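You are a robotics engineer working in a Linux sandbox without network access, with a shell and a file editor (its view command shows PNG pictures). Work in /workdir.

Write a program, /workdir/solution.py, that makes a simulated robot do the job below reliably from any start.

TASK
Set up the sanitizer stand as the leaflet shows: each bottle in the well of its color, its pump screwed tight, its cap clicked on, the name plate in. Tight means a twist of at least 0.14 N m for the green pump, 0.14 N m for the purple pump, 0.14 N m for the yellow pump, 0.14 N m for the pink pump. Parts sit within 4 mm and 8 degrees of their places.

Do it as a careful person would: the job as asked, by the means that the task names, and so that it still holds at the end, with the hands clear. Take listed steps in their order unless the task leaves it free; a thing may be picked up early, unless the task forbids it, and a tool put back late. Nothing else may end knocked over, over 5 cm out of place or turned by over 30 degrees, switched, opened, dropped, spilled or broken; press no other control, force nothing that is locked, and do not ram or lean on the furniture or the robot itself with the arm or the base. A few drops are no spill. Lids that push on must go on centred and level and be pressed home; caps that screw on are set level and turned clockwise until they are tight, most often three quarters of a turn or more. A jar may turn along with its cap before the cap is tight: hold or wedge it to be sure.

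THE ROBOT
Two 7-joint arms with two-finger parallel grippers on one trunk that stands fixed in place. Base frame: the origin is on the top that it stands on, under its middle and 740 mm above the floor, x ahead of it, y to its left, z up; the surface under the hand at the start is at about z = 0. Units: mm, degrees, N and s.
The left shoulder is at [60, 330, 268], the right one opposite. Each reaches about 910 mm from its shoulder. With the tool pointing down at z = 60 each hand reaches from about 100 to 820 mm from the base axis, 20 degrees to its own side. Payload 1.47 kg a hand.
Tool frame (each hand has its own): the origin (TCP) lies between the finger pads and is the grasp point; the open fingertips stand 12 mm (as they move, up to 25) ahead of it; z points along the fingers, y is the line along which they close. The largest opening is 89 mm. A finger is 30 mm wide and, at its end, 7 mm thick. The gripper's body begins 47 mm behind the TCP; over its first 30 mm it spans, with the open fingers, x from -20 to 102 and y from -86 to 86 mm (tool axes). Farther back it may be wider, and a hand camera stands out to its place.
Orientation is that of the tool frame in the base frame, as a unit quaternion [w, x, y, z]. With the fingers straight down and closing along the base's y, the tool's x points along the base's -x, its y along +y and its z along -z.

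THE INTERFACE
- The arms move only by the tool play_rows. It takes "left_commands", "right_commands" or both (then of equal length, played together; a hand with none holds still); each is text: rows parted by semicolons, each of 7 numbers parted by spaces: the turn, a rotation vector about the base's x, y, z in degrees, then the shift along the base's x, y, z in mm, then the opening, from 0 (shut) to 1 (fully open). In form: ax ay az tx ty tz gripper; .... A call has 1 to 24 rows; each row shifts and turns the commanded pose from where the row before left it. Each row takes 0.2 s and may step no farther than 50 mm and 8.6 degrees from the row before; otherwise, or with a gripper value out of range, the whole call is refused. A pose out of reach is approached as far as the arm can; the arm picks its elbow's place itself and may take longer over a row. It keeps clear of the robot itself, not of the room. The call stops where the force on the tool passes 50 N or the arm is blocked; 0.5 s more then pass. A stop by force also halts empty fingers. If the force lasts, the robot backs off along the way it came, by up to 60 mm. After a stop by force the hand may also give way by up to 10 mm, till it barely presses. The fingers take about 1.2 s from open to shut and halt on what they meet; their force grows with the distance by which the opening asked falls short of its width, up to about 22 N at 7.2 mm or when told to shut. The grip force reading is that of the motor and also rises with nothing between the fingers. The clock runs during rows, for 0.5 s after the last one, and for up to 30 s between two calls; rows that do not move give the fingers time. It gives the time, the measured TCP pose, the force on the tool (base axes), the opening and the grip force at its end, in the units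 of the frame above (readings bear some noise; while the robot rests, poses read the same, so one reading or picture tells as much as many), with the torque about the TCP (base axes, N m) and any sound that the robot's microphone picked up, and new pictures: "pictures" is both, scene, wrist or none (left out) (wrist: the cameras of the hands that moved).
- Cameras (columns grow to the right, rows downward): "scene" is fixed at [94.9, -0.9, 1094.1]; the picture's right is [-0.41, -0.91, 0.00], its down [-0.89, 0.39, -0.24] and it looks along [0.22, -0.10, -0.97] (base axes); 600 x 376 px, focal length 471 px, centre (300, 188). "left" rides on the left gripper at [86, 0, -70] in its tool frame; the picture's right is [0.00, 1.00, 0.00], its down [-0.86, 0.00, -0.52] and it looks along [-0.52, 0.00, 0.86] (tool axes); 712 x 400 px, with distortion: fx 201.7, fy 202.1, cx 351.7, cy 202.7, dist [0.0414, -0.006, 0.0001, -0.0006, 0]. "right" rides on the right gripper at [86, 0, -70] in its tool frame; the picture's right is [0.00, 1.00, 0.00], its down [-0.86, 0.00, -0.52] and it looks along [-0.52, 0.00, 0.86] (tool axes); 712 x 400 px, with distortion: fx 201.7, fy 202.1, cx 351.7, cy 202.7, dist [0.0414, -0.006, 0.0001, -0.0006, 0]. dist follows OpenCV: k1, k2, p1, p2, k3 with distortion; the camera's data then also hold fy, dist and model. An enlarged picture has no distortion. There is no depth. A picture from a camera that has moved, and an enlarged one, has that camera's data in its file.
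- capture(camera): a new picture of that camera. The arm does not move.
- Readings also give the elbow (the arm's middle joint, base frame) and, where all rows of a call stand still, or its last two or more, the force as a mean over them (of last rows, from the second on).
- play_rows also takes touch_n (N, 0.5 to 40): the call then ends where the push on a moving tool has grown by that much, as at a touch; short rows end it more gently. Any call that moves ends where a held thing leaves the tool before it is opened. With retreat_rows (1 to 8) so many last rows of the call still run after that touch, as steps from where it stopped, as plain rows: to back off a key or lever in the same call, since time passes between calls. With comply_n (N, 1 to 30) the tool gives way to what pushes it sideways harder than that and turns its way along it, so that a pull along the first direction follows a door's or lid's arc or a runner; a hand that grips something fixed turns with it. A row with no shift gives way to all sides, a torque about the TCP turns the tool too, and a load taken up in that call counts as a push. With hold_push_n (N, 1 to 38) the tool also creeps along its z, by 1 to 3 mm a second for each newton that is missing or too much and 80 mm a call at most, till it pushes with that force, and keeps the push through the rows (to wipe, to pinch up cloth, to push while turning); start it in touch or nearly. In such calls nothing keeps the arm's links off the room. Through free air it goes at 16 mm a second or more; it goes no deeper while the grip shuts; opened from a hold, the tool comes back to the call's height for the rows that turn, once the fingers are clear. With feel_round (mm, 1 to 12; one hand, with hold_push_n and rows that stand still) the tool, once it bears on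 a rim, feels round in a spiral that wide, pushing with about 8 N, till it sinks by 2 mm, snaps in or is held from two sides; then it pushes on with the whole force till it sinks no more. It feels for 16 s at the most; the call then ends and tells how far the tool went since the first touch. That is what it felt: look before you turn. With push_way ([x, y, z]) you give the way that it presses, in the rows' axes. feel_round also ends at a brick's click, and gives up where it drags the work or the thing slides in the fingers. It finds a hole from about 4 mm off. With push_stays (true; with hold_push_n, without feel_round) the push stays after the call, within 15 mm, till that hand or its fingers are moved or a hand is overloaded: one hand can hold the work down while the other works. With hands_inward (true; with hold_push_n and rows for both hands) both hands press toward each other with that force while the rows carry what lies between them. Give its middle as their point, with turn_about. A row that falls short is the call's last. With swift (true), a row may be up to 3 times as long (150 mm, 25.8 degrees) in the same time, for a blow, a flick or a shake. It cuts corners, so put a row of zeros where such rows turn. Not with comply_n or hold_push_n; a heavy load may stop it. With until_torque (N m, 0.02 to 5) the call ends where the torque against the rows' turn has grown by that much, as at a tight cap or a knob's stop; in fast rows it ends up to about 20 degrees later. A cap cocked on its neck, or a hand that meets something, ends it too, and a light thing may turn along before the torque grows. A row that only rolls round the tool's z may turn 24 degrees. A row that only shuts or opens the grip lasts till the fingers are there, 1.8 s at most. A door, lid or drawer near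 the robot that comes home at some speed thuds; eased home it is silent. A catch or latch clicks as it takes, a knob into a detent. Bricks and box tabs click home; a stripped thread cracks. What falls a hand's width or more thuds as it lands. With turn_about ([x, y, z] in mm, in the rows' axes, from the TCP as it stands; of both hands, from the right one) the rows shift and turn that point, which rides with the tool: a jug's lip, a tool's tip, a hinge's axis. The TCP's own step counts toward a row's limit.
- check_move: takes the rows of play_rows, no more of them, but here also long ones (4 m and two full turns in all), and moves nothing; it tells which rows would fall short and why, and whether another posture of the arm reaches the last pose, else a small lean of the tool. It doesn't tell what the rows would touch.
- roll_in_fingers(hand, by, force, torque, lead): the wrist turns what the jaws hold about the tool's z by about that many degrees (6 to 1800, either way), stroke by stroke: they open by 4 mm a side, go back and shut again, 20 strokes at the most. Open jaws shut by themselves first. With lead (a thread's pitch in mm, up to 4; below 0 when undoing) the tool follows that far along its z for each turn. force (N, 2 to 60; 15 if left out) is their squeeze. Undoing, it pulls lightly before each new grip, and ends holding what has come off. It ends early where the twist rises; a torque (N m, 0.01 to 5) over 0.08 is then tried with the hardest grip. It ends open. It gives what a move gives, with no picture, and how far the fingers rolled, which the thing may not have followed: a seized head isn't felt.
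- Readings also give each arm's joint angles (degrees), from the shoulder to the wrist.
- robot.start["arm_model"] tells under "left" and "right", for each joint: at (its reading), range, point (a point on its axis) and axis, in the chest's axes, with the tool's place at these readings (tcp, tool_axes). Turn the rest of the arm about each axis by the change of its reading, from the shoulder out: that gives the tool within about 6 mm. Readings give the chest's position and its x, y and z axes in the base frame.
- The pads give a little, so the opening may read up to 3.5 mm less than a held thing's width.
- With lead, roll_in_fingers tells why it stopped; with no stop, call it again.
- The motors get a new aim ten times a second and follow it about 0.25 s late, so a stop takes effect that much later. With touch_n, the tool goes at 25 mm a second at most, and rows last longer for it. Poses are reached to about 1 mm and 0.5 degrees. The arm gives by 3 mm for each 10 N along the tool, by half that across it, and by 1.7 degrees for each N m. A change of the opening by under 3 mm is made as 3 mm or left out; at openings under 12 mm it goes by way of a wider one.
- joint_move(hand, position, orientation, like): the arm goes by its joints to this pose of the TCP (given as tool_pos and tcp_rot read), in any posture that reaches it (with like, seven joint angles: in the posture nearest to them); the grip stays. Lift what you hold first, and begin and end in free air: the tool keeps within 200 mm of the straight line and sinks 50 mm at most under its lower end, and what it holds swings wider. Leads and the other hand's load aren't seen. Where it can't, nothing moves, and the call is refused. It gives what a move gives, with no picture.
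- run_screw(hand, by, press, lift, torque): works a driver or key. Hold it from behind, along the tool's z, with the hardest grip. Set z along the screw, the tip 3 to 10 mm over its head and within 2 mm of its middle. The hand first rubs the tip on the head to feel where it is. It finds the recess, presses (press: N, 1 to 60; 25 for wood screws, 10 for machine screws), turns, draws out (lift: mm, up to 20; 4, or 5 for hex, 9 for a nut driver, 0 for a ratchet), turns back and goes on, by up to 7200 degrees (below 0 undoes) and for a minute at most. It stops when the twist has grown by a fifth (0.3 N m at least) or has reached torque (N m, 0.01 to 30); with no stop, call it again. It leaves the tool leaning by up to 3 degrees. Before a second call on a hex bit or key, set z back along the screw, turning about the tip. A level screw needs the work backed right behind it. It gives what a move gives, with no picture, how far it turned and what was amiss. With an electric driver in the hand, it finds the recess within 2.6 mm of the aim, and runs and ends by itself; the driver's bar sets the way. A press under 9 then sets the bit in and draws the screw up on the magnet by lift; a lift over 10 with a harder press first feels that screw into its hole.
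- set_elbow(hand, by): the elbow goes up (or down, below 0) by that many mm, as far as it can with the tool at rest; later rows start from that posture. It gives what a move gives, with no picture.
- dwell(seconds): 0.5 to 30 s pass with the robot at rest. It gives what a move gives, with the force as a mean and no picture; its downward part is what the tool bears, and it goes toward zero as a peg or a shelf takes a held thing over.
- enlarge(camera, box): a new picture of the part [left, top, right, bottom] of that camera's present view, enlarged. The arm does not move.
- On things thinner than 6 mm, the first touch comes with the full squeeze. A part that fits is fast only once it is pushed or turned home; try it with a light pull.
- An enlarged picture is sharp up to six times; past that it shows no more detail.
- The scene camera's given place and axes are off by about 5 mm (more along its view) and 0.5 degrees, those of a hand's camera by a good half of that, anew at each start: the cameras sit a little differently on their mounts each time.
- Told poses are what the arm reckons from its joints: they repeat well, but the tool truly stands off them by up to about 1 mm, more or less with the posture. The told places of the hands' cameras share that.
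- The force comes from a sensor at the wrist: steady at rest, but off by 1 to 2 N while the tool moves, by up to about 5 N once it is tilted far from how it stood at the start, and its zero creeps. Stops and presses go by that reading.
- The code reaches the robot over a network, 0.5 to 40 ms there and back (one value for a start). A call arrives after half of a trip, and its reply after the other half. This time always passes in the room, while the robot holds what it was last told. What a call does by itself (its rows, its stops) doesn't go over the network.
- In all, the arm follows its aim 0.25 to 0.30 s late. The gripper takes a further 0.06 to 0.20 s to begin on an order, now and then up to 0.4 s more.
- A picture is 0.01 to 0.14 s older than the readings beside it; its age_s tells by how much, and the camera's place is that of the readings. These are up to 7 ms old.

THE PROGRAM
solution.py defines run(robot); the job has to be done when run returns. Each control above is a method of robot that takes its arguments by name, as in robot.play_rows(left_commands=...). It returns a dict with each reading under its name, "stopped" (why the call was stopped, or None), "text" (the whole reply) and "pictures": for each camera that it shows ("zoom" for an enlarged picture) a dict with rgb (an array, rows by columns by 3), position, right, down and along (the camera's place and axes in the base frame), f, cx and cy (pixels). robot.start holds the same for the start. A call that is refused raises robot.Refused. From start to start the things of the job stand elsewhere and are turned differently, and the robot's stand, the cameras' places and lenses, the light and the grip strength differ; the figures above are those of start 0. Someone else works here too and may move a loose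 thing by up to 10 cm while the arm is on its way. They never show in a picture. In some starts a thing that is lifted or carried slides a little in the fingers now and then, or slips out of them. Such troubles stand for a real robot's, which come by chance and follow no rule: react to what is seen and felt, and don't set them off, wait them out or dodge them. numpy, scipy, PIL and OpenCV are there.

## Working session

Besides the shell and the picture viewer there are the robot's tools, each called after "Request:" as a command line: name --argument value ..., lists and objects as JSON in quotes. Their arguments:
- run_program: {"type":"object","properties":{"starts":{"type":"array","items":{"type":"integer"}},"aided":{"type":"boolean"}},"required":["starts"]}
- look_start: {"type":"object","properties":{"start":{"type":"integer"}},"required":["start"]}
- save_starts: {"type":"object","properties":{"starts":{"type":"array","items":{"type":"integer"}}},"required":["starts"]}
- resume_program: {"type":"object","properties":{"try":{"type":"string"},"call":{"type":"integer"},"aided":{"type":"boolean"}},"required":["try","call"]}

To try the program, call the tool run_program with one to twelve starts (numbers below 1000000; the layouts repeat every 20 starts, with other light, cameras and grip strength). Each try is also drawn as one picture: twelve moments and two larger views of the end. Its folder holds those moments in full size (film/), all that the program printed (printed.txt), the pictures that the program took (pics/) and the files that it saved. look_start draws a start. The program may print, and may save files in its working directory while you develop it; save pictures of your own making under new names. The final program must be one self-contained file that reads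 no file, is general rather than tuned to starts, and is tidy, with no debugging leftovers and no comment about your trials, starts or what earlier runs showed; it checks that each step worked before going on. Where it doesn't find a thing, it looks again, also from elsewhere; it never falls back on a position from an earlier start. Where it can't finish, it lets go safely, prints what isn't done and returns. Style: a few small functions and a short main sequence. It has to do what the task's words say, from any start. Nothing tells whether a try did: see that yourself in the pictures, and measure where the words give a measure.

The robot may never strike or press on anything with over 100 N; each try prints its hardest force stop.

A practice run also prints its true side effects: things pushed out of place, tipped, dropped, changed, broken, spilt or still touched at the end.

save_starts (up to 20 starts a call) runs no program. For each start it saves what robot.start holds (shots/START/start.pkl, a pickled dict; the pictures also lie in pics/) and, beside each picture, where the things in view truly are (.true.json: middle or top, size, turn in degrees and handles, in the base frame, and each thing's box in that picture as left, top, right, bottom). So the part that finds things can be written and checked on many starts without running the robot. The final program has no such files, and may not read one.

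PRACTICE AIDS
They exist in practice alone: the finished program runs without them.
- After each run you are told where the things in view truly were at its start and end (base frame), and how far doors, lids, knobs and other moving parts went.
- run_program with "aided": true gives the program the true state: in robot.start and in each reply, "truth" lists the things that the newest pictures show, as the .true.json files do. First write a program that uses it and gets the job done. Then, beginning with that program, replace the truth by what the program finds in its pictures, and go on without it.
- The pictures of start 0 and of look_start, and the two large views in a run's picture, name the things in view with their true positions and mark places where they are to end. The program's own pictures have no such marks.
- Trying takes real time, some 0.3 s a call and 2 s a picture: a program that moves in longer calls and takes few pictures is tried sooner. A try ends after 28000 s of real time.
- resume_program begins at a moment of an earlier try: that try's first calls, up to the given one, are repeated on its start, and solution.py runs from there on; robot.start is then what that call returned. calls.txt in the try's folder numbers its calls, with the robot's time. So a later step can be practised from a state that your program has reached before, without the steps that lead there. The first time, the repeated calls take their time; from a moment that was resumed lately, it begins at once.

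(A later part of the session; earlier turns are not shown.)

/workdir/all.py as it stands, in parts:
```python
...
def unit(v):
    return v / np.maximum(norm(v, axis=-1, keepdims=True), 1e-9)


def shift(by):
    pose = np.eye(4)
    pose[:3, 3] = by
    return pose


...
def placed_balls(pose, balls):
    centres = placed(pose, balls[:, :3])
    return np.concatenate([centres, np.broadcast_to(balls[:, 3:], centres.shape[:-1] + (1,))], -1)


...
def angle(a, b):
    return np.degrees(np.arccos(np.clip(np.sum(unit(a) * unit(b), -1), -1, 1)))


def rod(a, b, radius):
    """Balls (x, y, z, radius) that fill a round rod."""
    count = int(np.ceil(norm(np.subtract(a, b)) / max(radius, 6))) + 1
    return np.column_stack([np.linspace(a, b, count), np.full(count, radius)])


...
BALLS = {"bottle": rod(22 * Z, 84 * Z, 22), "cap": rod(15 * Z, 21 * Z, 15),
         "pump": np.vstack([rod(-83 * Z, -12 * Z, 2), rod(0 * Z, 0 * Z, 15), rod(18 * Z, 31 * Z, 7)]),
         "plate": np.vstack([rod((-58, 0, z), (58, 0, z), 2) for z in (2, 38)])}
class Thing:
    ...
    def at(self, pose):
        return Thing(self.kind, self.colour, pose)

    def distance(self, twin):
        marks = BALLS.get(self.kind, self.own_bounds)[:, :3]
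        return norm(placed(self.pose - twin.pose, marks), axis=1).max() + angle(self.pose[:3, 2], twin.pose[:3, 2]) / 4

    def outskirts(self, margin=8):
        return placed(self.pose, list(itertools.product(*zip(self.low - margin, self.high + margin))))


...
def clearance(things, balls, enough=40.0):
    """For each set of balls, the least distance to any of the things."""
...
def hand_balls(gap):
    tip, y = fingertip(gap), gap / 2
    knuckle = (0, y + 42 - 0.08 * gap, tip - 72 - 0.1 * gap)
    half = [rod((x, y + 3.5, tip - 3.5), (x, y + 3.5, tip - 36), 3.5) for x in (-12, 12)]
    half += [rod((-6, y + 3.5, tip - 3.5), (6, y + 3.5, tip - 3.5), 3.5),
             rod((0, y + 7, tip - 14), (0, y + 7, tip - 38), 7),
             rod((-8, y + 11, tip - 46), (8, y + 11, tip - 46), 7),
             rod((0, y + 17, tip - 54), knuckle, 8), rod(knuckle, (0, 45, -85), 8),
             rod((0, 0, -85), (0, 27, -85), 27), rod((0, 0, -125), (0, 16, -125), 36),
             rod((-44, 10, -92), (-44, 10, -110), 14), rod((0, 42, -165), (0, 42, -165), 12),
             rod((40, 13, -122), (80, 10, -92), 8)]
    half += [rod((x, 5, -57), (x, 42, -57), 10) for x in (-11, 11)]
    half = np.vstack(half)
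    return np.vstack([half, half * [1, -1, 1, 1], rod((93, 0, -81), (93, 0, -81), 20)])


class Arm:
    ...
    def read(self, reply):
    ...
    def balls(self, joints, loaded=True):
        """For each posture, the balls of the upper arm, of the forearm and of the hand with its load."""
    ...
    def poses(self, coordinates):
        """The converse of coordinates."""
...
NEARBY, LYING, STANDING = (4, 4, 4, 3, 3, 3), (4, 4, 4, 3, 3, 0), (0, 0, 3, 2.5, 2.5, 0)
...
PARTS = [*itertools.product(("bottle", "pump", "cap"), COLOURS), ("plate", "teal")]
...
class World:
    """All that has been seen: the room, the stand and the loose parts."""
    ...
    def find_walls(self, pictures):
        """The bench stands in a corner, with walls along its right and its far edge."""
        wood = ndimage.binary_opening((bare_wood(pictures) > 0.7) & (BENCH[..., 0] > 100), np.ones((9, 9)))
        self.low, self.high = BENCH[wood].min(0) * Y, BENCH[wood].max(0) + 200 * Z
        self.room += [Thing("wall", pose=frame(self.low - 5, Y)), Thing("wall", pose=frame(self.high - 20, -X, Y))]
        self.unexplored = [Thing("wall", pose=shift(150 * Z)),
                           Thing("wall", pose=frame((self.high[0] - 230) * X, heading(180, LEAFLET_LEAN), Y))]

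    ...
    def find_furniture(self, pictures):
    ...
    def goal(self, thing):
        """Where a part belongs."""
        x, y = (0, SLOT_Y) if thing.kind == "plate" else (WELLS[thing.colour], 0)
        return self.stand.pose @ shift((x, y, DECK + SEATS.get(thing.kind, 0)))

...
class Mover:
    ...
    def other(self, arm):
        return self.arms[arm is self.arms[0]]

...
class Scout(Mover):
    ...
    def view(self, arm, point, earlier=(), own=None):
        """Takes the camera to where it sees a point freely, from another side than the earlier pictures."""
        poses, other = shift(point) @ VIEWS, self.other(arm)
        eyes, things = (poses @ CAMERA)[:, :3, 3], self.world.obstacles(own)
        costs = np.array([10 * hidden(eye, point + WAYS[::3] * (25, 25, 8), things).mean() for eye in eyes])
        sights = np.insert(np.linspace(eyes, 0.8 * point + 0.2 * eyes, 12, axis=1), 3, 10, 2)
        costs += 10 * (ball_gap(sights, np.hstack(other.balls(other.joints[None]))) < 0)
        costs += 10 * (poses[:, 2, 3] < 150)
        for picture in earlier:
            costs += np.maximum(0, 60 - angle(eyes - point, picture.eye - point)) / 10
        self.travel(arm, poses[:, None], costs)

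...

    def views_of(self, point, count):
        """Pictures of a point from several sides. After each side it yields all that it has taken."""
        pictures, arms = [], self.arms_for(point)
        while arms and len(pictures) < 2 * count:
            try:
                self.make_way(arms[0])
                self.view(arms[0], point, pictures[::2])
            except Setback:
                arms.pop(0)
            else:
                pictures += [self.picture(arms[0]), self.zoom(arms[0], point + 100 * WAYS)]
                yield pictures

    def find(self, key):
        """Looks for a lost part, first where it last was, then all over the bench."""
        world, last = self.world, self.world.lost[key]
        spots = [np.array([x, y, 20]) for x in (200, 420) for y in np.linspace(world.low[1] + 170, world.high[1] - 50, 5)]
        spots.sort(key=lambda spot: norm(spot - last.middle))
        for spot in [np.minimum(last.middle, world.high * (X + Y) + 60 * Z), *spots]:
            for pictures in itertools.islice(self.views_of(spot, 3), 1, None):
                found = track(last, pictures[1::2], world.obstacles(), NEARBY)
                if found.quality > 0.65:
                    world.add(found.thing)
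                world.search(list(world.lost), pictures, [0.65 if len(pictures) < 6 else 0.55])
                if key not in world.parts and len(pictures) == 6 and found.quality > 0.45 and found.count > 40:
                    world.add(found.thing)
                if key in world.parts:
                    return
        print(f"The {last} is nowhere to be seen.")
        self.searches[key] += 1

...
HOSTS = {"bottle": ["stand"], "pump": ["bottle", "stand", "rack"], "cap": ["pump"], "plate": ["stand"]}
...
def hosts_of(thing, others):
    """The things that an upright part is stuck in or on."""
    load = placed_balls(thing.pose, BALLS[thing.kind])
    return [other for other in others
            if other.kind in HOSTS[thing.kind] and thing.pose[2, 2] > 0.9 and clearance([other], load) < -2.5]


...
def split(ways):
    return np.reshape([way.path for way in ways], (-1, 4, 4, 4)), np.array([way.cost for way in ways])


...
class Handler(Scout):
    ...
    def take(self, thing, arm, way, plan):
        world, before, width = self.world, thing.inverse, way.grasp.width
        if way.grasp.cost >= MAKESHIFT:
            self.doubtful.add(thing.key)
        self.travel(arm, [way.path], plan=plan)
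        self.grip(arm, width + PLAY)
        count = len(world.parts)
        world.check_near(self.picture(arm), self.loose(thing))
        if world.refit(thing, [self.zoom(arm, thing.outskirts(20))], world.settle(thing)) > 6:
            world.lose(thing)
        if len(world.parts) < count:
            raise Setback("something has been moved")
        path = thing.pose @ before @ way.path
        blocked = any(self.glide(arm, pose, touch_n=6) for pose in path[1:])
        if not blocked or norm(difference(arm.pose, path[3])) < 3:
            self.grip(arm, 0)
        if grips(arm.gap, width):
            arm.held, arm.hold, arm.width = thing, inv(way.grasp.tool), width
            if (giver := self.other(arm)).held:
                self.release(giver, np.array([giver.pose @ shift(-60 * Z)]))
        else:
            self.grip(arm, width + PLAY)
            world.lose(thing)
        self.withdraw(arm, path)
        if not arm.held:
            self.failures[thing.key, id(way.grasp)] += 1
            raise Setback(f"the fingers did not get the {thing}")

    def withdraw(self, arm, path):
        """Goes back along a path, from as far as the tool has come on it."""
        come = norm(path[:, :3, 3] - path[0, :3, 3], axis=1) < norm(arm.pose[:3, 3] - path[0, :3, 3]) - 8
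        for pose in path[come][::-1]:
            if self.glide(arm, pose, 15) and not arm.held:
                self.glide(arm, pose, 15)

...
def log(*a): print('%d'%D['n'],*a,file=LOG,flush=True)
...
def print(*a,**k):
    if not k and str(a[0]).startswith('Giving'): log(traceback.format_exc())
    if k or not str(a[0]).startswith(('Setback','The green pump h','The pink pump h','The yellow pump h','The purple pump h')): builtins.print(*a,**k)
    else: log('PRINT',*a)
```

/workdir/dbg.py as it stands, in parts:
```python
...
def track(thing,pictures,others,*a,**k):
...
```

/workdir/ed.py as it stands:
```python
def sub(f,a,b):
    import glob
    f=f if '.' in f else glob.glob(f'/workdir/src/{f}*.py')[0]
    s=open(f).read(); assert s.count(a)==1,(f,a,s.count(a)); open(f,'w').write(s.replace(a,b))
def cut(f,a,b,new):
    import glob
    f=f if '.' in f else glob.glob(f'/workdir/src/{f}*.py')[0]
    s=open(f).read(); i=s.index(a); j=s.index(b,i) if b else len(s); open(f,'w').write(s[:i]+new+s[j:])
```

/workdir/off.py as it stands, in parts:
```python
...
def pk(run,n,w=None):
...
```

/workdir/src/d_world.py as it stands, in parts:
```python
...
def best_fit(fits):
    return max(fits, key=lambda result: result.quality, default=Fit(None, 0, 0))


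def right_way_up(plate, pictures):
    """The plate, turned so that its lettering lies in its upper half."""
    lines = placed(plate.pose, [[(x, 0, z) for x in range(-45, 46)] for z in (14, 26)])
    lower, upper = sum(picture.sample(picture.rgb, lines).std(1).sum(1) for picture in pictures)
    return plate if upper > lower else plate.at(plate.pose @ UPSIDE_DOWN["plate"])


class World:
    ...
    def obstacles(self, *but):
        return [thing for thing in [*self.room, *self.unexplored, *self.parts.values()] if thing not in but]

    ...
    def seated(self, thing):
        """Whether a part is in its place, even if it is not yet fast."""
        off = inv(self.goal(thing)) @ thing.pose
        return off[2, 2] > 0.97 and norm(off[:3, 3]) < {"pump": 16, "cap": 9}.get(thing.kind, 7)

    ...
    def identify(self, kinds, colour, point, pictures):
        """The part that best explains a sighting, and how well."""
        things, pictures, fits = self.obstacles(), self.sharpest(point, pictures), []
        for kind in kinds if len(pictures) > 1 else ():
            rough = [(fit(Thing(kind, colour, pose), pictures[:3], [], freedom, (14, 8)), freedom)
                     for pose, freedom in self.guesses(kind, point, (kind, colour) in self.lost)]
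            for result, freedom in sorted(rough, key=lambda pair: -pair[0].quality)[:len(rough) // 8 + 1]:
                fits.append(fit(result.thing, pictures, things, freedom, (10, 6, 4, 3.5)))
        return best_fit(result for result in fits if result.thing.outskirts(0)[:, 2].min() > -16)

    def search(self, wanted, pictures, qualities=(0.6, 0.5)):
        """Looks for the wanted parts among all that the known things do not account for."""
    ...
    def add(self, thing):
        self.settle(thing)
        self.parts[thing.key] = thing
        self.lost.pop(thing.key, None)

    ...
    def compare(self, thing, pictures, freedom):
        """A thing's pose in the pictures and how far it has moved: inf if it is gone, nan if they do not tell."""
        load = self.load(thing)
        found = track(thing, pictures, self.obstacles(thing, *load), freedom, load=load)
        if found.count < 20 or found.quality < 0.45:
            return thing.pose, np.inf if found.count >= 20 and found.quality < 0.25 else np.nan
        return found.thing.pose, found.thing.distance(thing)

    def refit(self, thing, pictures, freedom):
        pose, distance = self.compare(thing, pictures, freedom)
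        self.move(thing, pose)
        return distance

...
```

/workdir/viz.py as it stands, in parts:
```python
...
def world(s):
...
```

```bash
cd /workdir && cat src/i_job.py; cat dev.py; cat ed.py
```

```text
# ---------------------------------------------------------------- the job

TWIST, PUSH = pinch(0 * Z, 32, 4, 0), pinch(CAP_TOP * Z, 0, -6, 0)
STROKE, TIGHT, AMPLY_TIGHT, TRIES = 180.0, 0.18, 0.23, 12
# How far above its seat a part may come to bear once it is in, and when it has met a rim.
BEARING = {"bottle": (6, 30), "pump": (4, 30), "cap": (4, 22), "plate": (7, 20)}
HOPS = [1.3 * heading(a) for a in (0, 180, 60, 240, 120, 300)] + [2.6 * heading(a) for a in range(15, 1080, 108)]


class Worker(Handler):
    """Fits the parts to the stand."""

    def __init__(self, robot):
        super().__init__(robot)
        self.done, self.tries = set(), Counter()

    def review(self):
        """Finds the stand anew, and checks that all that was put on it is still there."""
        world, stand = self.world, self.world.stand
        *_, pictures = [], *self.views_of(stand.middle + 30 * Z, 2)
        if world.refit(stand, pictures[1::2], STANDING) == np.inf:
            world.move(stand, world.find_stand(pictures).pose)
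        for thing in world.load(stand):
            self.check(thing, pictures[1::2])

    def check(self, thing, pictures):
        """Whether a part is in its place, as far as the pictures tell."""
        if self.world.compare(thing, pictures, STANDING)[1] > 8:
            self.world.lose(thing)
            self.done.discard(thing.key)
        return thing.key in self.world.parts

    def aim(self, arm, thing, path):
        """Corrects a path to a part's place by a look at the stand. Also tells how far that has moved."""
        world, before = self.world, self.world.stand.inverse
        pictures = [self.picture(arm), self.zoom(arm, thing.at(shift(-30 * Z) @ world.goal(thing)).outskirts(45))]
        distance = world.refit(world.stand, pictures, STANDING)
        return world.stand.pose @ before @ path, distance

    def feel_in(self, arm, aimed):
        """Lowers the held part. Where it meets a rim, it is tried a little to each side.
        Returns the last path, and how far above its end the part bears."""
        path, height = aimed, self.lower(arm, aimed)
        for hop in HOPS:
            if arm.held and BEARING[arm.held.kind][0] < height < BEARING[arm.held.kind][1]:
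                path = shift(hop) @ aimed
                self.glide(arm, shift(unit(path[2, :3, 3] - path[3, :3, 3]) * (height + 6)) @ path[3], 3)
                height = self.lower(arm, path)
        return path, height

    def insert(self, arm):
        """Puts the held part in its place. A cap that bears on the pump's very top is upside down."""
        thing = arm.held
        for _ in range(3):
            path, surprise = self.aim(arm, thing, self.bring(arm, ways_to_goal, thing.key in self.doubtful))
            if not surprise > 6:
                path, height = self.feel_in(arm, path)
                if not arm.held or -7 < height <= BEARING[thing.kind][0]:
                    return self.leave(arm, thing, path)
                self.withdraw(arm, path)
                self.doubtful.add(thing.key)
                if thing.kind == "cap" and height > BEARING["cap"][1]:
                    arm.hold = arm.hold @ UPSIDE_DOWN["cap"]
            self.review()
        raise Setback(f"the {thing} does not go in")

    def leave(self, arm, thing, path):
        """Lets go of a part in its place, and sees that it stays there."""
        snapped = arm.held and thing.kind == "cap" and self.press(arm, 20)
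        self.release(arm, path)
        thing.place(shift(THREAD * (thing.kind == "pump") * Z) @ self.world.goal(thing))
        self.world.add(thing)
        if not self.check(thing, [self.zoom(arm, thing.outskirts(20))]):
            raise Setback(f"the {thing} is not in its place")
        if snapped:
            self.done.add(thing.key)

    def press(self, arm, force):
        """Presses down, and tells whether something snapped."""
        return "heard" in self.play(arm, [(0, 0, 0, 0, 0, -1)] * 20, touch_n=force)["text"]

    def reach_down(self, thing, grasp, rolls=()):
        """Brings a hand from above to a pose at a seated part. Returns the arm and its path."""
        paths, costs = split(find_ways(self.world, thing, [self.world.goal(thing)], [grasp]))
        rolled = np.concatenate([paths] + [paths[:, 3:] @ spin(roll * Z) for roll in rolls], 1)
        for arm in self.arms_for(thing.middle):
            self.make_way(arm)
            if plan := self.plan(arm, rolled, costs):
                path = paths[self.travel(arm, rolled, costs, plan)]
                self.grip(arm, grasp.width + PLAY)
                path, _ = self.aim(arm, thing, path)
                if not any(self.glide(arm, pose, touch_n=6) for pose in path[::3]):
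                    return arm, path
                self.withdraw(arm, path)
                break
        self.review()
        raise Setback(f"no hand gets to the {thing}")

    def screw(self, pump):
        """Runs a pump down with a light grip, half a turn at a time, and tightens it with a firm one."""
        arm, path = self.reach_down(pump, TWIST, np.arange(30, STROKE + 31, 30))
        twist = 0.0
        for _ in range(9):
            self.roll(arm, 20 - (difference(arm.pose, path[3])[2] + 20) % 360)
            self.glide(arm, path[3])
            self.grip(arm, TWIST.width - 4)
            if self.roll(arm, STROKE, hold_push_n=3, until_torque=0.07):
                twist = self.tighten(arm)
            self.grip(arm, TWIST.width + PLAY)
            if twist > TIGHT:
                break
        self.glide(arm, shift((path[0] - path[3])[:3, 3]) @ arm.pose)
        pump.place(self.world.goal(pump))
        if not self.check(pump, [self.zoom(arm, pump.outskirts(20))]) or twist <= TIGHT:
            raise Setback(f"the {pump} does not get tight")
        print(f"The {pump} holds a twist of {twist:.2f} N m.")

    def tighten(self, arm):
        """Turns on by degrees with the full grip. Tells the greatest steady twist."""
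        self.grip(arm, TWIST.width + PLAY)
        rest, twist = arm.torque[2], 0.0
        self.grip(arm, 0)
        for _ in range(16):
            if twist < AMPLY_TIGHT:
                self.roll(arm, 2)
                twist = max(twist, arm.torque[2] - rest)
        return twist

    def roll(self, arm, turn, **options):
        count = int(abs(turn) / 23) + 1
        rows = [np.append(arm.pose[:3, 2] * turn / count, 0 * X)] * count
        return abs(turn) > 0.9 and self.play(arm, rows, **options)["stopped"]

    def click(self, cap):
        """Presses a cap home with the fingertips."""
        arm, path = self.reach_down(cap, PUSH)
        home = self.press(arm, 26) or arm.pose[2, 3] < path[3, 2, 3] - 5
        self.withdraw(arm, path)
        if not home:
            raise Setback(f"the {cap} does not click on")

    def make_room(self, thing):
        """Moves a part to where it can be taken better, or else a part that is in its way."""
        free = ways_to_goal(self.world, thing, GRASPS[thing.kind])
        spot = placed_balls(thing.pose if free else self.world.goal(thing), BALLS[thing.kind])
        gaps = {other: clearance([other], spot, 100) for other in self.loose()}
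        for other in sorted(gaps, key=gaps.get):
            if gaps[other] < 90 and (arm := self.pick(other, ways_aside)):
                return self.put_aside(arm)
        self.world.lose(thing)
        raise Setback(f"there is no room for the fingers at the {thing}")

    def fetch(self, thing):
        """Takes a part up for its place. A plate that lies flat has to pass from one hand to the other."""
        arm = self.pick(thing, ways_to_goal)
        if not arm and thing.kind == "plate" and (giver := self.pick(thing, ways_to_offer)):
            self.bring(giver, ways_to_offer)
            if not (arm := self.pick(thing, ways_to_goal)):
                raise Setback("the other hand does not get to the plate")
        return arm

    def advance(self, thing):
        """Makes a part fast in its place. If it cannot be taken, it waits once, and then room is made."""
        if not self.world.seated(thing):
            if not (arm := self.fetch(thing)):
                return self.tries[thing.key] > 1 and self.make_room(thing)
            self.insert(arm)
        if thing.kind in SEATS and thing.key not in self.done:
            (self.screw if thing.kind == "pump" else self.click)(thing)
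        return self.done.add(thing.key)

    def fit_all(self, kind):
        """Fits all parts of a kind. One that gives trouble waits until the others have had their turn."""
        beneath = {"pump": "bottle", "cap": "pump"}.get(kind)
        while keys := [key for key in PARTS if key[0] == kind and key not in self.done and self.tries[key] < TRIES
                       and (not beneath or (beneath, key[1]) in self.done)]:
            key = min(keys, key=self.tries.__getitem__)
            self.tries[key] += 1
            try:
                self.find_lost()
                if key in self.world.parts:
                    self.advance(self.world.parts[key])
            except Setback as setback:
                print(f"Setback: {setback}.")
                self.let_go()

    def finish(self):
        """Puts down what is still held, takes both hands away and tells what is not done."""
        self.let_go()
        for arm in self.arms:
            with suppress(Setback):
                self.park(arm)
        undone = [f"{colour} {kind}" for kind, colour in PARTS if (kind, colour) not in self.done]
        print("Not done: " + ", ".join(undone) if undone else "The stand is set up.")


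def run(robot):
    worker = Worker(robot)
    try:
        worker.survey()
        for _ in range(3):
            for kind in ("bottle", "pump", "cap", "plate"):
                worker.fit_all(kind)
            worker.review()
            if len(worker.done) == len(PARTS):
                break
    except Exception as trouble:
        print(f"Giving up: {trouble!r}.")
    worker.finish()
import glob,os
def source(parts=None):
    fs=sorted(glob.glob('/workdir/src/*.py'))
    return ''.join(open(f).read() for f in fs if parts is None or os.path.basename(f)[0] in parts)
if __name__=='__main__':
    import sys
    s=source(None if sys.argv[1]=='all' else sys.argv[1])+''.join(open(f).read() for f in sys.argv[2:])
    open('/workdir/solution.py','w').write(s)
def sub(f,a,b):
    import glob
    f=f if '.' in f else glob.glob(f'/workdir/src/{f}*.py')[0]
    s=open(f).read(); assert s.count(a)==1,(f,a,s.count(a)); open(f,'w').write(s.replace(a,b))
def cut(f,a,b,new):
    import glob
    f=f if '.' in f else glob.glob(f'/workdir/src/{f}*.py')[0]
    s=open(f).read(); i=s.index(a); j=s.index(b,i) if b else len(s); open(f,'w').write(s[:i]+new+s[j:])
```

```bash
cd /workdir && cp -r src src_033 && python3 - <<'E'
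from ed import sub, cut
sub('h','''        come = norm(path[:, :3, 3] - path[0, :3, 3], axis=1) < norm(arm.pose[:3, 3] - path[0, :3, 3]) - 8
        for pose in path[come][::-1]:
''','''        away = norm(path[:, :3, 3] - arm.pose[:3, 3], axis=1)
        detours = away[:-1] + away[1:] - norm(np.diff(path[:, :3, 3], axis=0), axis=1)
        for pose in path[detours.argmin()::-1]:
''')
sub('h','np.array([giver.pose @ shift(-60 * Z)])','np.array([giver.pose @ shift(-60 * Z), giver.pose])')
sub('c','''             rod((-8, y + 11, tip - 46), (8, y + 11, tip - 46), 7),
''','''             rod((-8, y + 11, tip - 46), (8, y + 11, tip - 46), 7),
             rod((-8, y / 2 + 16, tip - 61), (8, y / 2 + 16, tip - 61), 7),
''')
sub('c','''    half += [rod((x, 5, -57), (x, 42, -57), 10) for x in (-11, 11)]
''','''    half += [rod((x, 5, -57), (x, 42, -57), 10) for x in (-11, 11)]
    half += [rod((x, 6, -51), (x, 36, -51), 4) for x in (-18, 19)]
''')
sub('i','''        if self.world.compare(thing, pictures, STANDING)[1] > 8:
''','''        pose, distance = self.world.compare(thing, pictures, LYING if thing.kind == "plate" else STANDING)
        if distance == np.inf or not self.world.seated(thing.at(pose)):
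''')
sub('f','''        costs += 10 * (poses[:, 2, 3] < 150)
''','''        costs += 10 * (poses[:, 2, 3] < 150)
        if own and own.kind == "plate":
            costs += 10 * np.maximum(0, 0.5 - np.abs(unit(eyes - point) @ own.pose[:3, 1]))
''')
sub('f','def views_of(self, point, count):','def views_of(self, point, count, own=None):')
sub('f','self.view(arms[0], point, pictures[::2])','self.view(arms[0], point, pictures[::2], own)')
cut('f','''            for pictures in itertools.islice(self.views_of(spot, 3), 1, None):''','''                if key in world.parts:
                    return''','''            for pictures in itertools.islice(self.views_of(spot, 3, last), 1, None):
                for tray in world.trays:
                    world.refit(tray, pictures, STANDING)
                found = track(last, pictures[1::2], world.obstacles(), NEARBY)
                if found.quality > (0.65 if len(pictures) < 6 else 0.45) and found.count > 35:
                    world.add(found.thing)
                world.search(list(world.lost), pictures, [0.65 if len(pictures) < 6 else 0.55])
''')
sub('/workdir/src/d_world.py','''        return best_fit(result for result in fits if result.thing.outskirts(0)[:, 2].min() > -16)
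''','''        return best_fit(result for result in fits if result.count > 35 and rests(result.thing, things))
''')
sub('/workdir/src/d_world.py','''def right_way_up(''','''def rests(part, things):
    """Whether a part neither floats above the things nor is sunk into the bench."""
    return clearance(things, part.balls()) < 10 and part.outskirts(0)[:, 2].min() > -16


def right_way_up(''')
sub('b','''    def distance(self, twin):''','''    def balls(self):
        return placed_balls(self.pose, BALLS[self.kind])

    def distance(self, twin):''')
sub('g','''    load = placed_balls(thing.pose, BALLS[thing.kind])
    return [other for other in others
            if other.kind in HOSTS[thing.kind] and thing.pose[2, 2] > 0.9 and clearance([other], load) < -2.5]''','''    return [other for other in others
            if other.kind in HOSTS[thing.kind] and thing.pose[2, 2] > 0.9 and clearance([other], thing.balls()) < -2.5]''')
E
cat off.py dbg.py; cat G SB DRY; ls; ls runs 2>/dev/null | tail -15
```

```text
# offline header with the dev wrapper: w=st('014_start9',100); p=pk('014_start9',93)
import sys,os; sys.path.insert(0,"/workdir"); os.makedirs('/tmp/off',exist_ok=True); os.chdir('/tmp/off')
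import dev; _s=dev.source()+open('/workdir/dbg.py').read(); open('/workdir/all.py','w').write(_s); exec(compile(_s,'/workdir/all.py','exec'))
LOG=sys.stdout; track=_fit; Picture.__init__=_pic
class NoRobot: start=None
def st(run,n):
    import fake,copy
    w=restore(NoRobot,f'{run}/state{n}.pkl'); w.robot=fake.Fake(0,globals()); w.robot.arms={a.name:copy.copy(a) for a in w.arms}; return w
def pk(run,n,w=None):
    d,name,state,things=pickle.load(open(f'/workdir/runs/{run}/p{n}.pkl','rb')); d['rgb']=cv2.imdecode(d['rgb'],1)
    if w is None:
        f=f'/workdir/runs/{run}/start.pkl'
        if not os.path.exists(f): f=pickle.load(open(glob.glob(f'/workdir/runs/{run}/state*.pkl')[0],'rb'))['start']
        s=pickle.load(open(f,'rb')); arms=[Arm(x,s) for x in('left','right')]
    else: arms=w.arms
    for a in arms: a.joints,a.gap,a.pose,a.mount=state[a.name]
    p=Picture(d,arms[name=='right'],arms); p.things=[Thing(t[0].replace('robot','mast'),*t[1:]) for t in things]; p.by={(t.kind,t.colour):t for t in p.things}; p.n=n; return p
_sheet=sheet
def sheet(ims,n): _sheet(ims,n,'/workdir/v/m.png')
exec('def wire'+open('/workdir/viz.py').read().split('def wire')[1])
# ---- development wrapper: logs calls, fits and pictures; saves and restores state
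import pickle,time,sys,os,traceback; sys.path.insert(0,"/workdir")
np.set_printoptions(precision=1,suppress=True,linewidth=200)
import glob; exec(open('/workdir/viz.py').read().split('def load')[0])
LOG=open('log.txt','w'); ALL=open('all.txt','w'); T0=time.time(); D=dict(n=0,t=0,pics=[])
def log(*a): print('%d'%D['n'],*a,file=LOG,flush=True)
def extra(r): return ' | '.join(l for l in r['text'].split('\n') if not l.startswith(('chest','left_','right_','t:')) and 'picture' not in l and 'joints allow' not in l)
_call=Mover.call
def call(self,control,**k):
    arm=[a for a in self.arms if k.get('hand')==a.name or a.name+'_commands' in k]
    r=_call(self,control,**k); D['n']+=1; D['t']=r['t']
    if r.get('truth'): D.setdefault('truth',{}).update({t['name']:t for t in r['truth']})
    opts={a:b for a,b in k.items() if 'commands' not in a and a!='hand'}
    if arm: print(D['n'],arm[0].name[0],control[:4],*opts.values(),arm[0].pose[:3,3],'gap %.1f'%arm[0].gap,'F',arm[0].force,'T',r[arm[0].name+'_ft_torque'],extra(r)[:400],file=ALL,flush=True)
    if arm and (r['stopped'] or (set(opts)-{'touch_n'} and control!='set_elbow') or 'heard' in extra(r) or D.get('v')):
        a=arm[0]; log('  .',a.name[0],control[:4],*opts.values(),a.pose[:3,3],'gap %.1f'%a.gap,'F',a.force,'T %.2f %.2f %.3f'%tuple(r[a.name+'_ft_torque']),extra(r).replace('the force on the tool changed by as much as was asked','touch').split('; the commanded')[0][:150],r.get('heard',''))
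    return r
Mover.call=call
_pic=Picture.__init__
def pinit(self,data,arm,arms):
    _pic(self,data,arm,arms); D['n']+=1; self.n=D['n']; d=dict(data); d['rgb']=cv2.imencode('.png',data['rgb'])[1]
    pickle.dump((d,arm.name,{a.name:(a.joints,a.gap,a.pose,a.mount) for a in arms},[(t.kind,t.colour,t.pose) for t in D['w'].world.obstacles()]),open('p%d.pkl'%D['n'],'wb'))
Picture.__init__=pinit
_fit=track
def track(thing,pictures,others,*a,**k):
    r=_fit(thing,pictures,others,*a,**k); who=[f.name for f in traceback.extract_stack(limit=5)[::-1] if f.name not in('track','refit','compare')][0]
    if (who!='check' or len(pictures)==1 or r[1]<.45) and who not in('identify','strays','<listcomp>','<genexpr>','find_furniture','mount_by_fingers') and len(pictures)<=3:
        P=a[1] if len(a)>1 else np.eye(4)
        log('  fit',who,thing,'q %.2f n %d'%r[1:],difference(inv(P)@thing.pose,inv(P)@r.thing.pose),'at',r.thing.pose[:3,3],true_off(r.thing))
        for p in pictures:
            try: im=draw(p,[r.thing]+[x.at(r.thing.pose@thing.inverse@x.pose) for x in k.get('load',())],list(others)+list(k.get('load',()))[:0]); cv2.putText(im,'%d %s'%(p.n,who),(3,14),0,.5,(0,0,255)); cv2.imwrite('f%04d%s.jpg'%(p.n,thing.kind),im)
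            except Exception: pass
    return r
def traced(cls,name):
    if not hasattr(cls,name): return
    f=getattr(cls,name)
    def g(self,*a,**k):
        t0=time.time(); s=[getattr(x,'name',None) or str(x) for x in a if isinstance(x,(Thing,Arm,str)) or type(x) is tuple]
        if name=='advance': save(self)
        for x in a:
            if isinstance(x,Way): s+=['cost %.1f tilt %.0f slant %.0f'%(x.cost,angle(x.grasp.tool[:3,2],-Z),angle(x.path[0,:3,2],-Z)),x.path[0,:3,3],x.path[3,:3,3]]
        log(name,*s,'[%.0fs sim %.0f]'%(t0-T0,D['t']))
        try: return f(self,*a,**k)
        except Setback as e:
            if not hasattr(e,'told'): e.told=log('  SETBACK',name,e); save(self)
            raise
    setattr(cls,name,g)
TOP=globals().get('Worker',Handler)
for n in 'survey sharpen find take insert put_aside make_room let_go screw click review nudge advance finish'.split(): traced(TOP,n)
_init=TOP.__init__
def init(self,robot):
    D['w']=self
    if 'arm_model' in robot.start and robot.start['t']<.1: pickle.dump(robot.start,open('start.pkl','wb')); D['start']=os.getcwd()+'/start.pkl'
    _init(self,robot)
TOP.__init__=init
def save(w):
    W=w.world; pickle.dump(dict(n=D['n'],start=D['start'],things=[(t.kind,t.colour,t.pose) for t in W.obstacles()],low=W.low,high=W.high,lost=[(t.kind,t.colour,t.pose) for t in W.lost.values()],now=[(a.joints,a.gap,a.pose) for a in w.arms],parked=' '.join(a.name for a in w.arms if a.parked),
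       arms=[(a.mount,w.opening[a],a.held and (a.held.kind,a.held.colour),a.hold,a.width) for a in w.arms],rest={k:v for k,v in w.__dict__.items() if k in('done','tries','doubtful')}),open('state%d.pkl'%D['n'],'wb'))
def restore(robot,f):
    s=pickle.load(open('/workdir/runs/'+f,'rb')); now=robot.start; D['n']=s['n']; D['start']=s['start']
    class R: start=pickle.load(open(s['start'],'rb'))
    w=TOP(R); w.robot=robot; W=w.world; W.room=[]; W.low,W.high=s['low'],s['high']; w.__dict__.update({k:v for k,v in s['rest'].items() if k!='seated'}); W.lost={t[:2]:Thing(*t) for t in s.get('lost',[])}
    for k,c,p in s['things']:
        t=Thing(k.replace('robot','mast'),c,p)
        if (k,c) in PARTS: W.parts[k,c]=t
        else: W.room.append(t)
        if k in('rack','tray'): W.trays.append(t)
        if k in('stand','leaflet'): setattr(W,k,t)
    for a,(m,o,h,hold,wd) in zip(w.arms,s['arms']):
        a.mount,w.opening[a],a.held,a.hold,a.width=m,o,h and W.parts[h],hold,wd
        if now: a.read(now)
        else: a.joints,a.gap,a.pose=s['now'][a.side<0]
        a.parked=a.name in (s['parked'] or '')
    return w
NAMES={'green':'aloe','purple':'lavender','yellow':'lemon','pink':'rose'}
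def true_off(t):
    name={'bottle':'%s bottle'%NAMES.get(t.colour),'pump':'%s pump'%t.colour,'cap':'%s dust cap'%t.colour,'plate':'name plate','stand':'sanitizer stand'}.get(t.kind)
    x=D.get('now',{}).get(name)
    return '' if not x or 'centre' not in x else 'err %s'%(placed(t.pose,{'bottle':53*Z,'pump':-23.5*Z,'cap':18*Z,'plate':20*Z,'stand':np.array([0,-11,21.])}[t.kind])[0]-x['centre'])+(' tilt %s'%x['tilt'] if x.get('tilt') else '')
class Spy:
    def __init__(s,r): s.r=r
    def __getattr__(s,n):
        f=getattr(s.r,n)
        if n not in('capture','enlarge'): return f
        def g(**k):
            r=f(**k); D['now']={t['name']:t for t in r.get('truth') or []}
            if D['now']: print(D['n']+1,{k:(v.get('centre'),v.get('yaw'),v.get('tilt')) for k,v in D['now'].items()},file=open('truth.txt','a'))
            return r
        return g
_run=run
def run(robot):
    try: _run(Spy(robot))
    except Exception: log(traceback.format_exc()); raise
    finally: log('END',[time.time()-T0,D['t']])
import builtins
def print(*a,**k):
    if not k and str(a[0]).startswith('Giving'): log(traceback.format_exc())
    if k or not str(a[0]).startswith(('Setback','The green pump h','The pink pump h','The yellow pump h','The purple pump h')): builtins.print(*a,**k)
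    else: log('PRINT',*a)
#!/bin/bash
# G run [from] [to]: log without routine lines
cd /workdir; awk -v a=${2:-0} -v b=${3:-99999} '$1+0>=a && $1+0<=b' $(ls -dt runs/*$1 | head -1)/log.txt | grep -v "play 3 0.07" | grep -v "${X:-zzzz}" | sed 's/stopped in row [0-9]* ([a-z]* hand): //; s/  */ /g; s/\[ /[/g; s/ \]/]/g; s/-0\. /0 /g; s/\. / /g; s/ T [-0-9. ]*/ /' | cut -c1-${W:-150}
#!/bin/bash
cd /workdir; for d in runs/$1*; do echo -n "== ${d#*start}: "; grep "SETBACK\|Traceback" $d/log.txt | grep -v dropped | sed 's/  */ /g; s/SETBACK //; s/there is no room for the fingers at the/noroom/; s/the fingers did not get the/missed/; s/something has been moved/moved/' | cut -c1-70 | tr '\n' ';' ; echo " touches6: $(grep -c 'play 6.*touch' $d/log.txt) lowerings: $(grep -c 'play 4.*touch' $d/log.txt)"; done
#!/bin/bash
# DRY seed "layouts a" "layouts b"
cd /workdir; OMP_NUM_THREADS=1 python3 ${P:-dry.py} -p $1 $2 > /tmp/d1.txt 2>&1 & OMP_NUM_THREADS=1 python3 ${P:-dry.py} -p $1 $3 > /tmp/d2.txt 2>&1; wait
cat /tmp/d1.txt /tmp/d2.txt | python3 -c "
import re,sys; print(re.sub(r' [BCP][a-z][a-z][LR]1?\d(?= [^>])','',sys.stdin.read()))"
DR
DRY
F
FT
G
L
SB
TOUCH.py
__pycache__
all.py
cal.py
dbg.py
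dev.py
drop.py
dry.py
dryd.py
e1.py
e2.py
e3.py
e4.py
ed.py
fake.py
hd.py
log.txt
mont.py
mounts.pkl
off.py
pics
rect.py
runs
shots
solution.py
src
src_033
start0
v
viz.py
x1.py
x2.py
xlib.py
032_start15
032_start17
032_start4
032_start8
033_start1001
033_start1004
033_start1005
033_start1008
033_start1009
033_start1013
033_start1014
033_start1015
033_start1016
033_start1017
033_start1019
```

```bash
cd /workdir && head -c 1800 dry.py; echo ...; for s in 1008 1009; do grep -n "plate" runs/033_start$s/log.txt | cut -c1-170 | head -14; done
```

```text
# whole job on the kinematic stand-in: python3 dry.py [-v] [-p seed] layouts...
import sys,os,collections
exec(open('/workdir/off.py').read()); import fake,copy
exec('def world'+open('/workdir/viz.py').read().split('def world')[1])
args=sys.argv[1:]; V='-v' in args; seed=int(args[args.index('-p')+1]) if '-p' in args else 0
if '-p' in args: i=args.index('-p'); del args[i:i+2]
if not V: LOG=open('/dev/null','w')
for f in glob.glob('/workdir/runs/*_start*/'):
    s=int(f.split('start')[1][:-1])%20; ss=sorted(glob.glob(f+'state*.pkl'),key=lambda x:int(x.split('state')[-1][:-4]))
    if ss and os.path.exists(f+'start.pkl') and not os.path.exists(f'/tmp/world{s}.pkl'):
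        d=pickle.load(open(ss[0],'rb')); pickle.dump((d['things'],d['low'],d['high']),open(f'/tmp/world{s}.pkl','wb'))
Scout.picture=Scout.zoom=lambda *a:None; World.compare=lambda s,t,*a:(t.pose,0); World.check_near=lambda *a:None
Handler.measure_hold=lambda *a:0; Worker.review=lambda s:None; Worker.press=lambda *a:True; Worker.tighten=lambda *a:.24
grips=lambda *a:True; Worker.find=lambda s,k:s.world.add(s.world.lost[k])
_l=Handler.lower; Handler.lower=lambda s,a,p,*k:[s.glide(a,q) for q in p] and 0
_r=Worker.roll; Worker.roll=lambda s,a,t,**k:_r(s,a,t,**k) or True
N=collections.Counter(); _t=Worker.take
def take(s,t,arm,way,plan): OUT.append('%s%s%s%d%s'%(t.kind[0].upper(),t.colour[:2],arm.name[0].upper(),way.cost,'' if way.grasp.cost<4 else '*')); return _t(s,t,arm,way,plan)
Worker.take=take; _p=Worker.put_aside
def pa(s,a): OUT.append('>'); return _p(s,a)
Worker.put_aside=pa; save=lambda w:None
import builtins
def print(*a,**k):
    if k: return builtins.print(*a,**k)
    if 'twist' not in a[0] and 'set up' not in a[0]: OUT.append('['+a[0].replace('Setback: ','')[:60 if 'Not' in a[0] else 22]+']')
for s in...
147:566 advance teal plate [945s sim 867]
148:568 take teal plate left cost 16.4 tilt 20 slant 20 [227.3 456.3 124.1] [227.3 456.3  54.1] [952s sim 872]
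149:574   fit take teal plate q 0.74 n 46 [ 0.2  0.1 -0.2  0.8 -0.4  0.4] at [231.8 405.9   4.7] err [-0.2 -0.2 -1.3]
151:583   fit measure_hold teal plate q 0.60 n 11 [-0. -0.  0. -0.  0. -0.] at [291.   96.1  85.2] err [ 0.7  0.  -2. ] tilt 9
154:593   fit check teal plate q 0.65 n 24 [ 0.   0.   0.9 -4.  -7.6 -0. ] at [295.8  88.2  16. ] err [-1.2 -6.8  0. ] tilt 7
155:593   SETBACK insert the teal plate is not in its place
156:593 PRINT Setback: the teal plate is not in its place.
158:593 find ('plate', 'teal') [997s sim 910]
159:600   fit find teal plate q 0.62 n 49 [-0.  -3.3  0.2 -2.3 -0.6  0.2] at [297.5  95.3  16.2] err [-0.7  0.3  0.2] tilt 7
160:604   fit find teal plate q 0.70 n 102 [-0.1 -4.2  0.3 -2.2 -0.8 -1.6] at [297.6  95.   14.4] err [-0.9  0.  -1.7] tilt 7
161:604 advance teal plate [1017s sim 929]
166:611   fit check teal plate q 0.44 n 59 [ 0.  -0.  -0.2 -1.7 -0.3 -0. ] at [295.2  94.3  14.4] err [-3.3 -0.7 -1.7] tilt 7
4:45   fit sharpen teal plate q 0.84 n 82 [-0.   0.   0.7  0.5 -2.3  0. ] at [252.7  99.3   4.1] err [-0.3 -0.7 -1.9]
156:562 advance teal plate [975s sim 897]
157:564 take teal plate left cost 10.0 tilt 0 slant 0 [252.7  99.3 125. ] [252.7  99.3  55. ] [982s sim 902]
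158:570   fit take teal plate q 0.62 n 48 [-0.1  0.2 -0.8  0.1  0.6  0.2] at [252.7  99.8   4.3] err [-0.2 -0.1 -1.7]
160:579   fit measure_hold teal plate q 0.74 n 15 [ 0.  -0.2 -0.  -0.2 -0.   0.1] at [ 287.2 -187.1   84.9] err [ 0.1  0.1 -2.2] tilt 6
163:588   fit check teal plate q 0.46 n 28 [-0.   0.  -5.5 -2.7  3.1  0. ] at [ 291.3 -184.5   16. ] err [-2.7  4.5 -0. ]
164:588   SETBACK insert the teal plate is not in its place
165:588 PRINT Setback: the teal plate is not in its place.
167:588 find ('plate', 'teal') [1017s sim 937]
168:598   fit find teal plate q 0.58 n 56 [-0.1 -0.4 -0.2 -0.2  0.4 -0.3] at [ 293.8 -187.3   15.7] err [-0.4  1.7 -0.3]
169:602   fit find teal plate q 0.63 n 86 [-0.8 -0.4 -0.  -0.4 -0.2 -2.1] at [ 293.6 -187.9   13.9] err [-0.5  1.4 -2.1]
170:602 advance teal plate [1048s sim 972]
171:606 make_room teal plate [1065s sim 985]
172:608   SETBACK make_room there is no room for the fingers at the teal plate
```

```bash
cd /workdir && cat > /tmp/t1.py <<'E'
exec(open('/workdir/off.py').read())
import re
for d in sorted(glob.glob('/workdir/runs/03[23]_start*')):
    run=d.split('/')[-1]
    for l in open(d+'/log.txt'):
        if 'fit check teal plate' in l:
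            n=int(l.split()[0]); p=pk(run,n)
            W=World(); W.room=[t for t in p.things if t.key not in PARTS]; W.parts={t.key:t for t in p.things if t.key in PARTS}; W.stand=p.by['stand',None]
            t=W.parts['plate','teal']
            out=[]
            for fr in (STANDING,LYING):
                r=track(t,[p],W.obstacles(t),fr)
                pose,dist=W.compare(t,[p],fr); off=inv(W.goal(t))@pose
                out.append('q %.2f n %d d %.1f off %s tilt %.0f %s'%(r.quality,r.count,dist,off[:3,3],angle(off[:3,2],Z),W.seated(t.at(pose))))
            print(run,n,'face %.2f'%abs(unit(p.eye-t.middle)@t.pose[:3,1]),*out)
            break
E
python3 /tmp/t1.py
```

```text
032_start1 822 face 0.14 q 0.79 n 27 d 2.0 off [ 0.1 -1.5 -0. ] tilt 0 True q 0.81 n 27 d 2.2 off [ 0.1 -0.9 -0. ] tilt 1 True
032_start15 844 face 0.14 q 0.51 n 22 d 0.7 off [0.  0.6 0. ] tilt 0 True q 0.51 n 22 d 0.9 off [0.2 0.4 0. ] tilt 0 True
032_start17 1001 face 0.15 q 0.29 n 22 d nan off [-0.  0.  0.] tilt 0 True q 0.73 n 21 d 4.1 off [ 0.  -1.8 -0. ] tilt 2 True
032_start4 896 face 0.16 q 0.59 n 27 d 3.1 off [-0. -3. -0.] tilt 0 True q 0.68 n 28 d 3.9 off [-0.  -1.7 -0. ] tilt 2 True
032_start8 863 face 0.15 q 0.68 n 28 d 3.2 off [ 0.  -3.1 -0. ] tilt 0 True q 0.70 n 29 d 3.9 off [-0.  -1.7 -0. ] tilt 2 True
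033_start1001 534 face 0.19 q 0.79 n 26 d 3.2 off [ 0.4 -3.   0. ] tilt 0 True q 0.82 n 26 d 3.8 off [ 0.4 -1.6  0. ] tilt 2 True
033_start1004 720 face 0.14 q 0.69 n 12 d nan off [-0.  0.  0.] tilt 0 True q 0.76 n 12 d nan off [-0.  0.  0.] tilt 0 True
033_start1005 666 face 0.11 q 0.60 n 24 d 7.8 off [ 5.9 -4.1 -0. ] tilt 0 False q 0.83 n 22 d 7.5 off [0.2 2.2 0. ] tilt 9 True
033_start1008 593 face 0.11 q 0.65 n 24 d 9.1 off [ 7.7 -3.9 -0. ] tilt 0 False q 0.61 n 21 d 3.9 off [ 0.2 -1.7 -0. ] tilt 2 True
033_start1009 588 face 0.09 q 0.46 n 28 d 9.0 off [-2.9 -3.  -0. ] tilt 0 True q 0.51 n 17 d nan off [0. 0. 0.] tilt 0 True
033_start1013 611 face 0.17 q 0.83 n 26 d 0.8 off [0.1 0.6 0. ] tilt 0 True q 0.83 n 26 d 0.9 off [ 0.1  0.3 -0. ] tilt 0 True
033_start1014 656 face 0.12 q 0.42 n 25 d nan off [0. 0. 0.] tilt 0 True q 0.45 n 26 d nan off [0. 0. 0.] tilt 0 True
033_start1015 713 face 0.16 q 0.79 n 28 d 4.2 off [-2.8 -3.  -0. ] tilt 0 True q 0.74 n 28 d 3.4 off [-0.  -1.5 -0. ] tilt 2 True
033_start1016 679 face 0.15 q 0.70 n 28 d 2.6 off [-0.  -2.6  0. ] tilt 0 True q 0.71 n 28 d 3.3 off [ 0.  -1.4  0. ] tilt 2 True
033_start1017 559 face 0.13 q 0.47 n 29 d 7.0 off [ 4.9 -4.5 -0. ] tilt 0 True q 0.64 n 21 d 4.9 off [ 0.1 -2.1 -0. ] tilt 3 True
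033_start1019 616 face 0.10 q 0.56 n 20 d 1.9 off [ 0.  -1.9 -0. ] tilt 0 True q 0.65 n 21 d 3.2 off [ 0.1 -1.2 -0. ] tilt 2 True
```

```bash
cd /workdir && cat > /tmp/t2.py <<'E'
exec(open('/workdir/off.py').read())
for run in sys.argv[1:]:
    d='/workdir/runs/'+run
    n=[int(l.split()[0]) for l in open(d+'/log.txt') if l.split()[1]=='sharpen'][0]
    ps=[pk(run,i) for i in range(1,n+1) if os.path.exists(f'{d}/p{i}.pkl')]
    ps=[p for i,p in enumerate(ps) if i not in (0,3)]
    W=World(); W.find_walls(ps[:4]); W.find_furniture(ps)
    R=[]; _id=W.identify
    def ident(*a):
        r=_id(*a); R.append(r); return r
    W.identify=ident
    W.search(PARTS,ps)
    print(run,len(W.parts),'min count',min(r.count for r in R if r.quality>.5),'max clear %.1f'%max(clearance(W.obstacles(t),t.balls()) for t in W.parts.values()),flush=True)
E
(OMP_NUM_THREADS=1 python3 /tmp/t2.py 033_start1001 033_start1004 033_start1005 033_start1008 033_start1009 & OMP_NUM_THREADS=1 python3 /tmp/t2.py 033_start1013 033_start1014 033_start1015 033_start1016 033_start1017 033_start1019; wait); nproc
```

```text
033_start1013 13 min count 159 max clear 1.2
033_start1001 13 min count 145 max clear 1.4
033_start1014 13 min count 162 max clear 1.5
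033_start1004 13 min count 93 max clear 1.7
033_start1015 13 min count 133 max clear 1.3
033_start1005 13 min count 70 max clear 2.1
033_start1016 13 min count 127 max clear 1.6
033_start1008 13 min count 178 max clear 1.9
033_start1009 13 min count 110 max clear 1.5
033_start1017 13 min count 87 max clear 1.2
033_start1019 13 min count 174 max clear 2.3
2
```

```bash
cd /workdir && ./DRY 3 "0 1 2 3 4 5 6" "7 8 9 10 11 12 13"
```

```text
Still running in the background as job /tmp/bash_jobs.1000/08a4971163b1 (pid 8716).
```

```bash
cat /tmp/bash_jobs.1000/08a4971163b1/stdout
```

```text
0 PgrR10* > PpuR14* > PteR26 | sim 395 cpu 83
1 PpiR31* | sim 357 cpu 74
2 PpiL-1 > PyeR18* > | sim 431 cpu 102
3 PgrR19* PyeL22* PpiR10* > | sim 391 cpu 94
4 | sim 378 cpu 79
5 PpuR18* CpuR1 > PyeR13* > [there is no room for t] [there is no room for t] [there is no room for t] [there is no room for t] [there is no room for t] [there is no room for t] [there is no room for t] [there is no room for t] [there is no room for t] [there is no room for t] [there is no room for t] [Not done: teal plate] | sim 479 cpu 351
6 PyeL24* PgrR9* > | sim 374 cpu 67
7 PgrR18* PyeR21* PpuL3 > | sim 378 cpu 96
8 | sim 353 cpu 78
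9 | sim 342 cpu 72
10 PpiR23* PgrR10* > PpuR9 > PpuR22* | sim 401 cpu 93
11 PyeR21* | sim 353 cpu 66
12 PpiR18* > | sim 385 cpu 78
13 | sim 346 cpu 62
```

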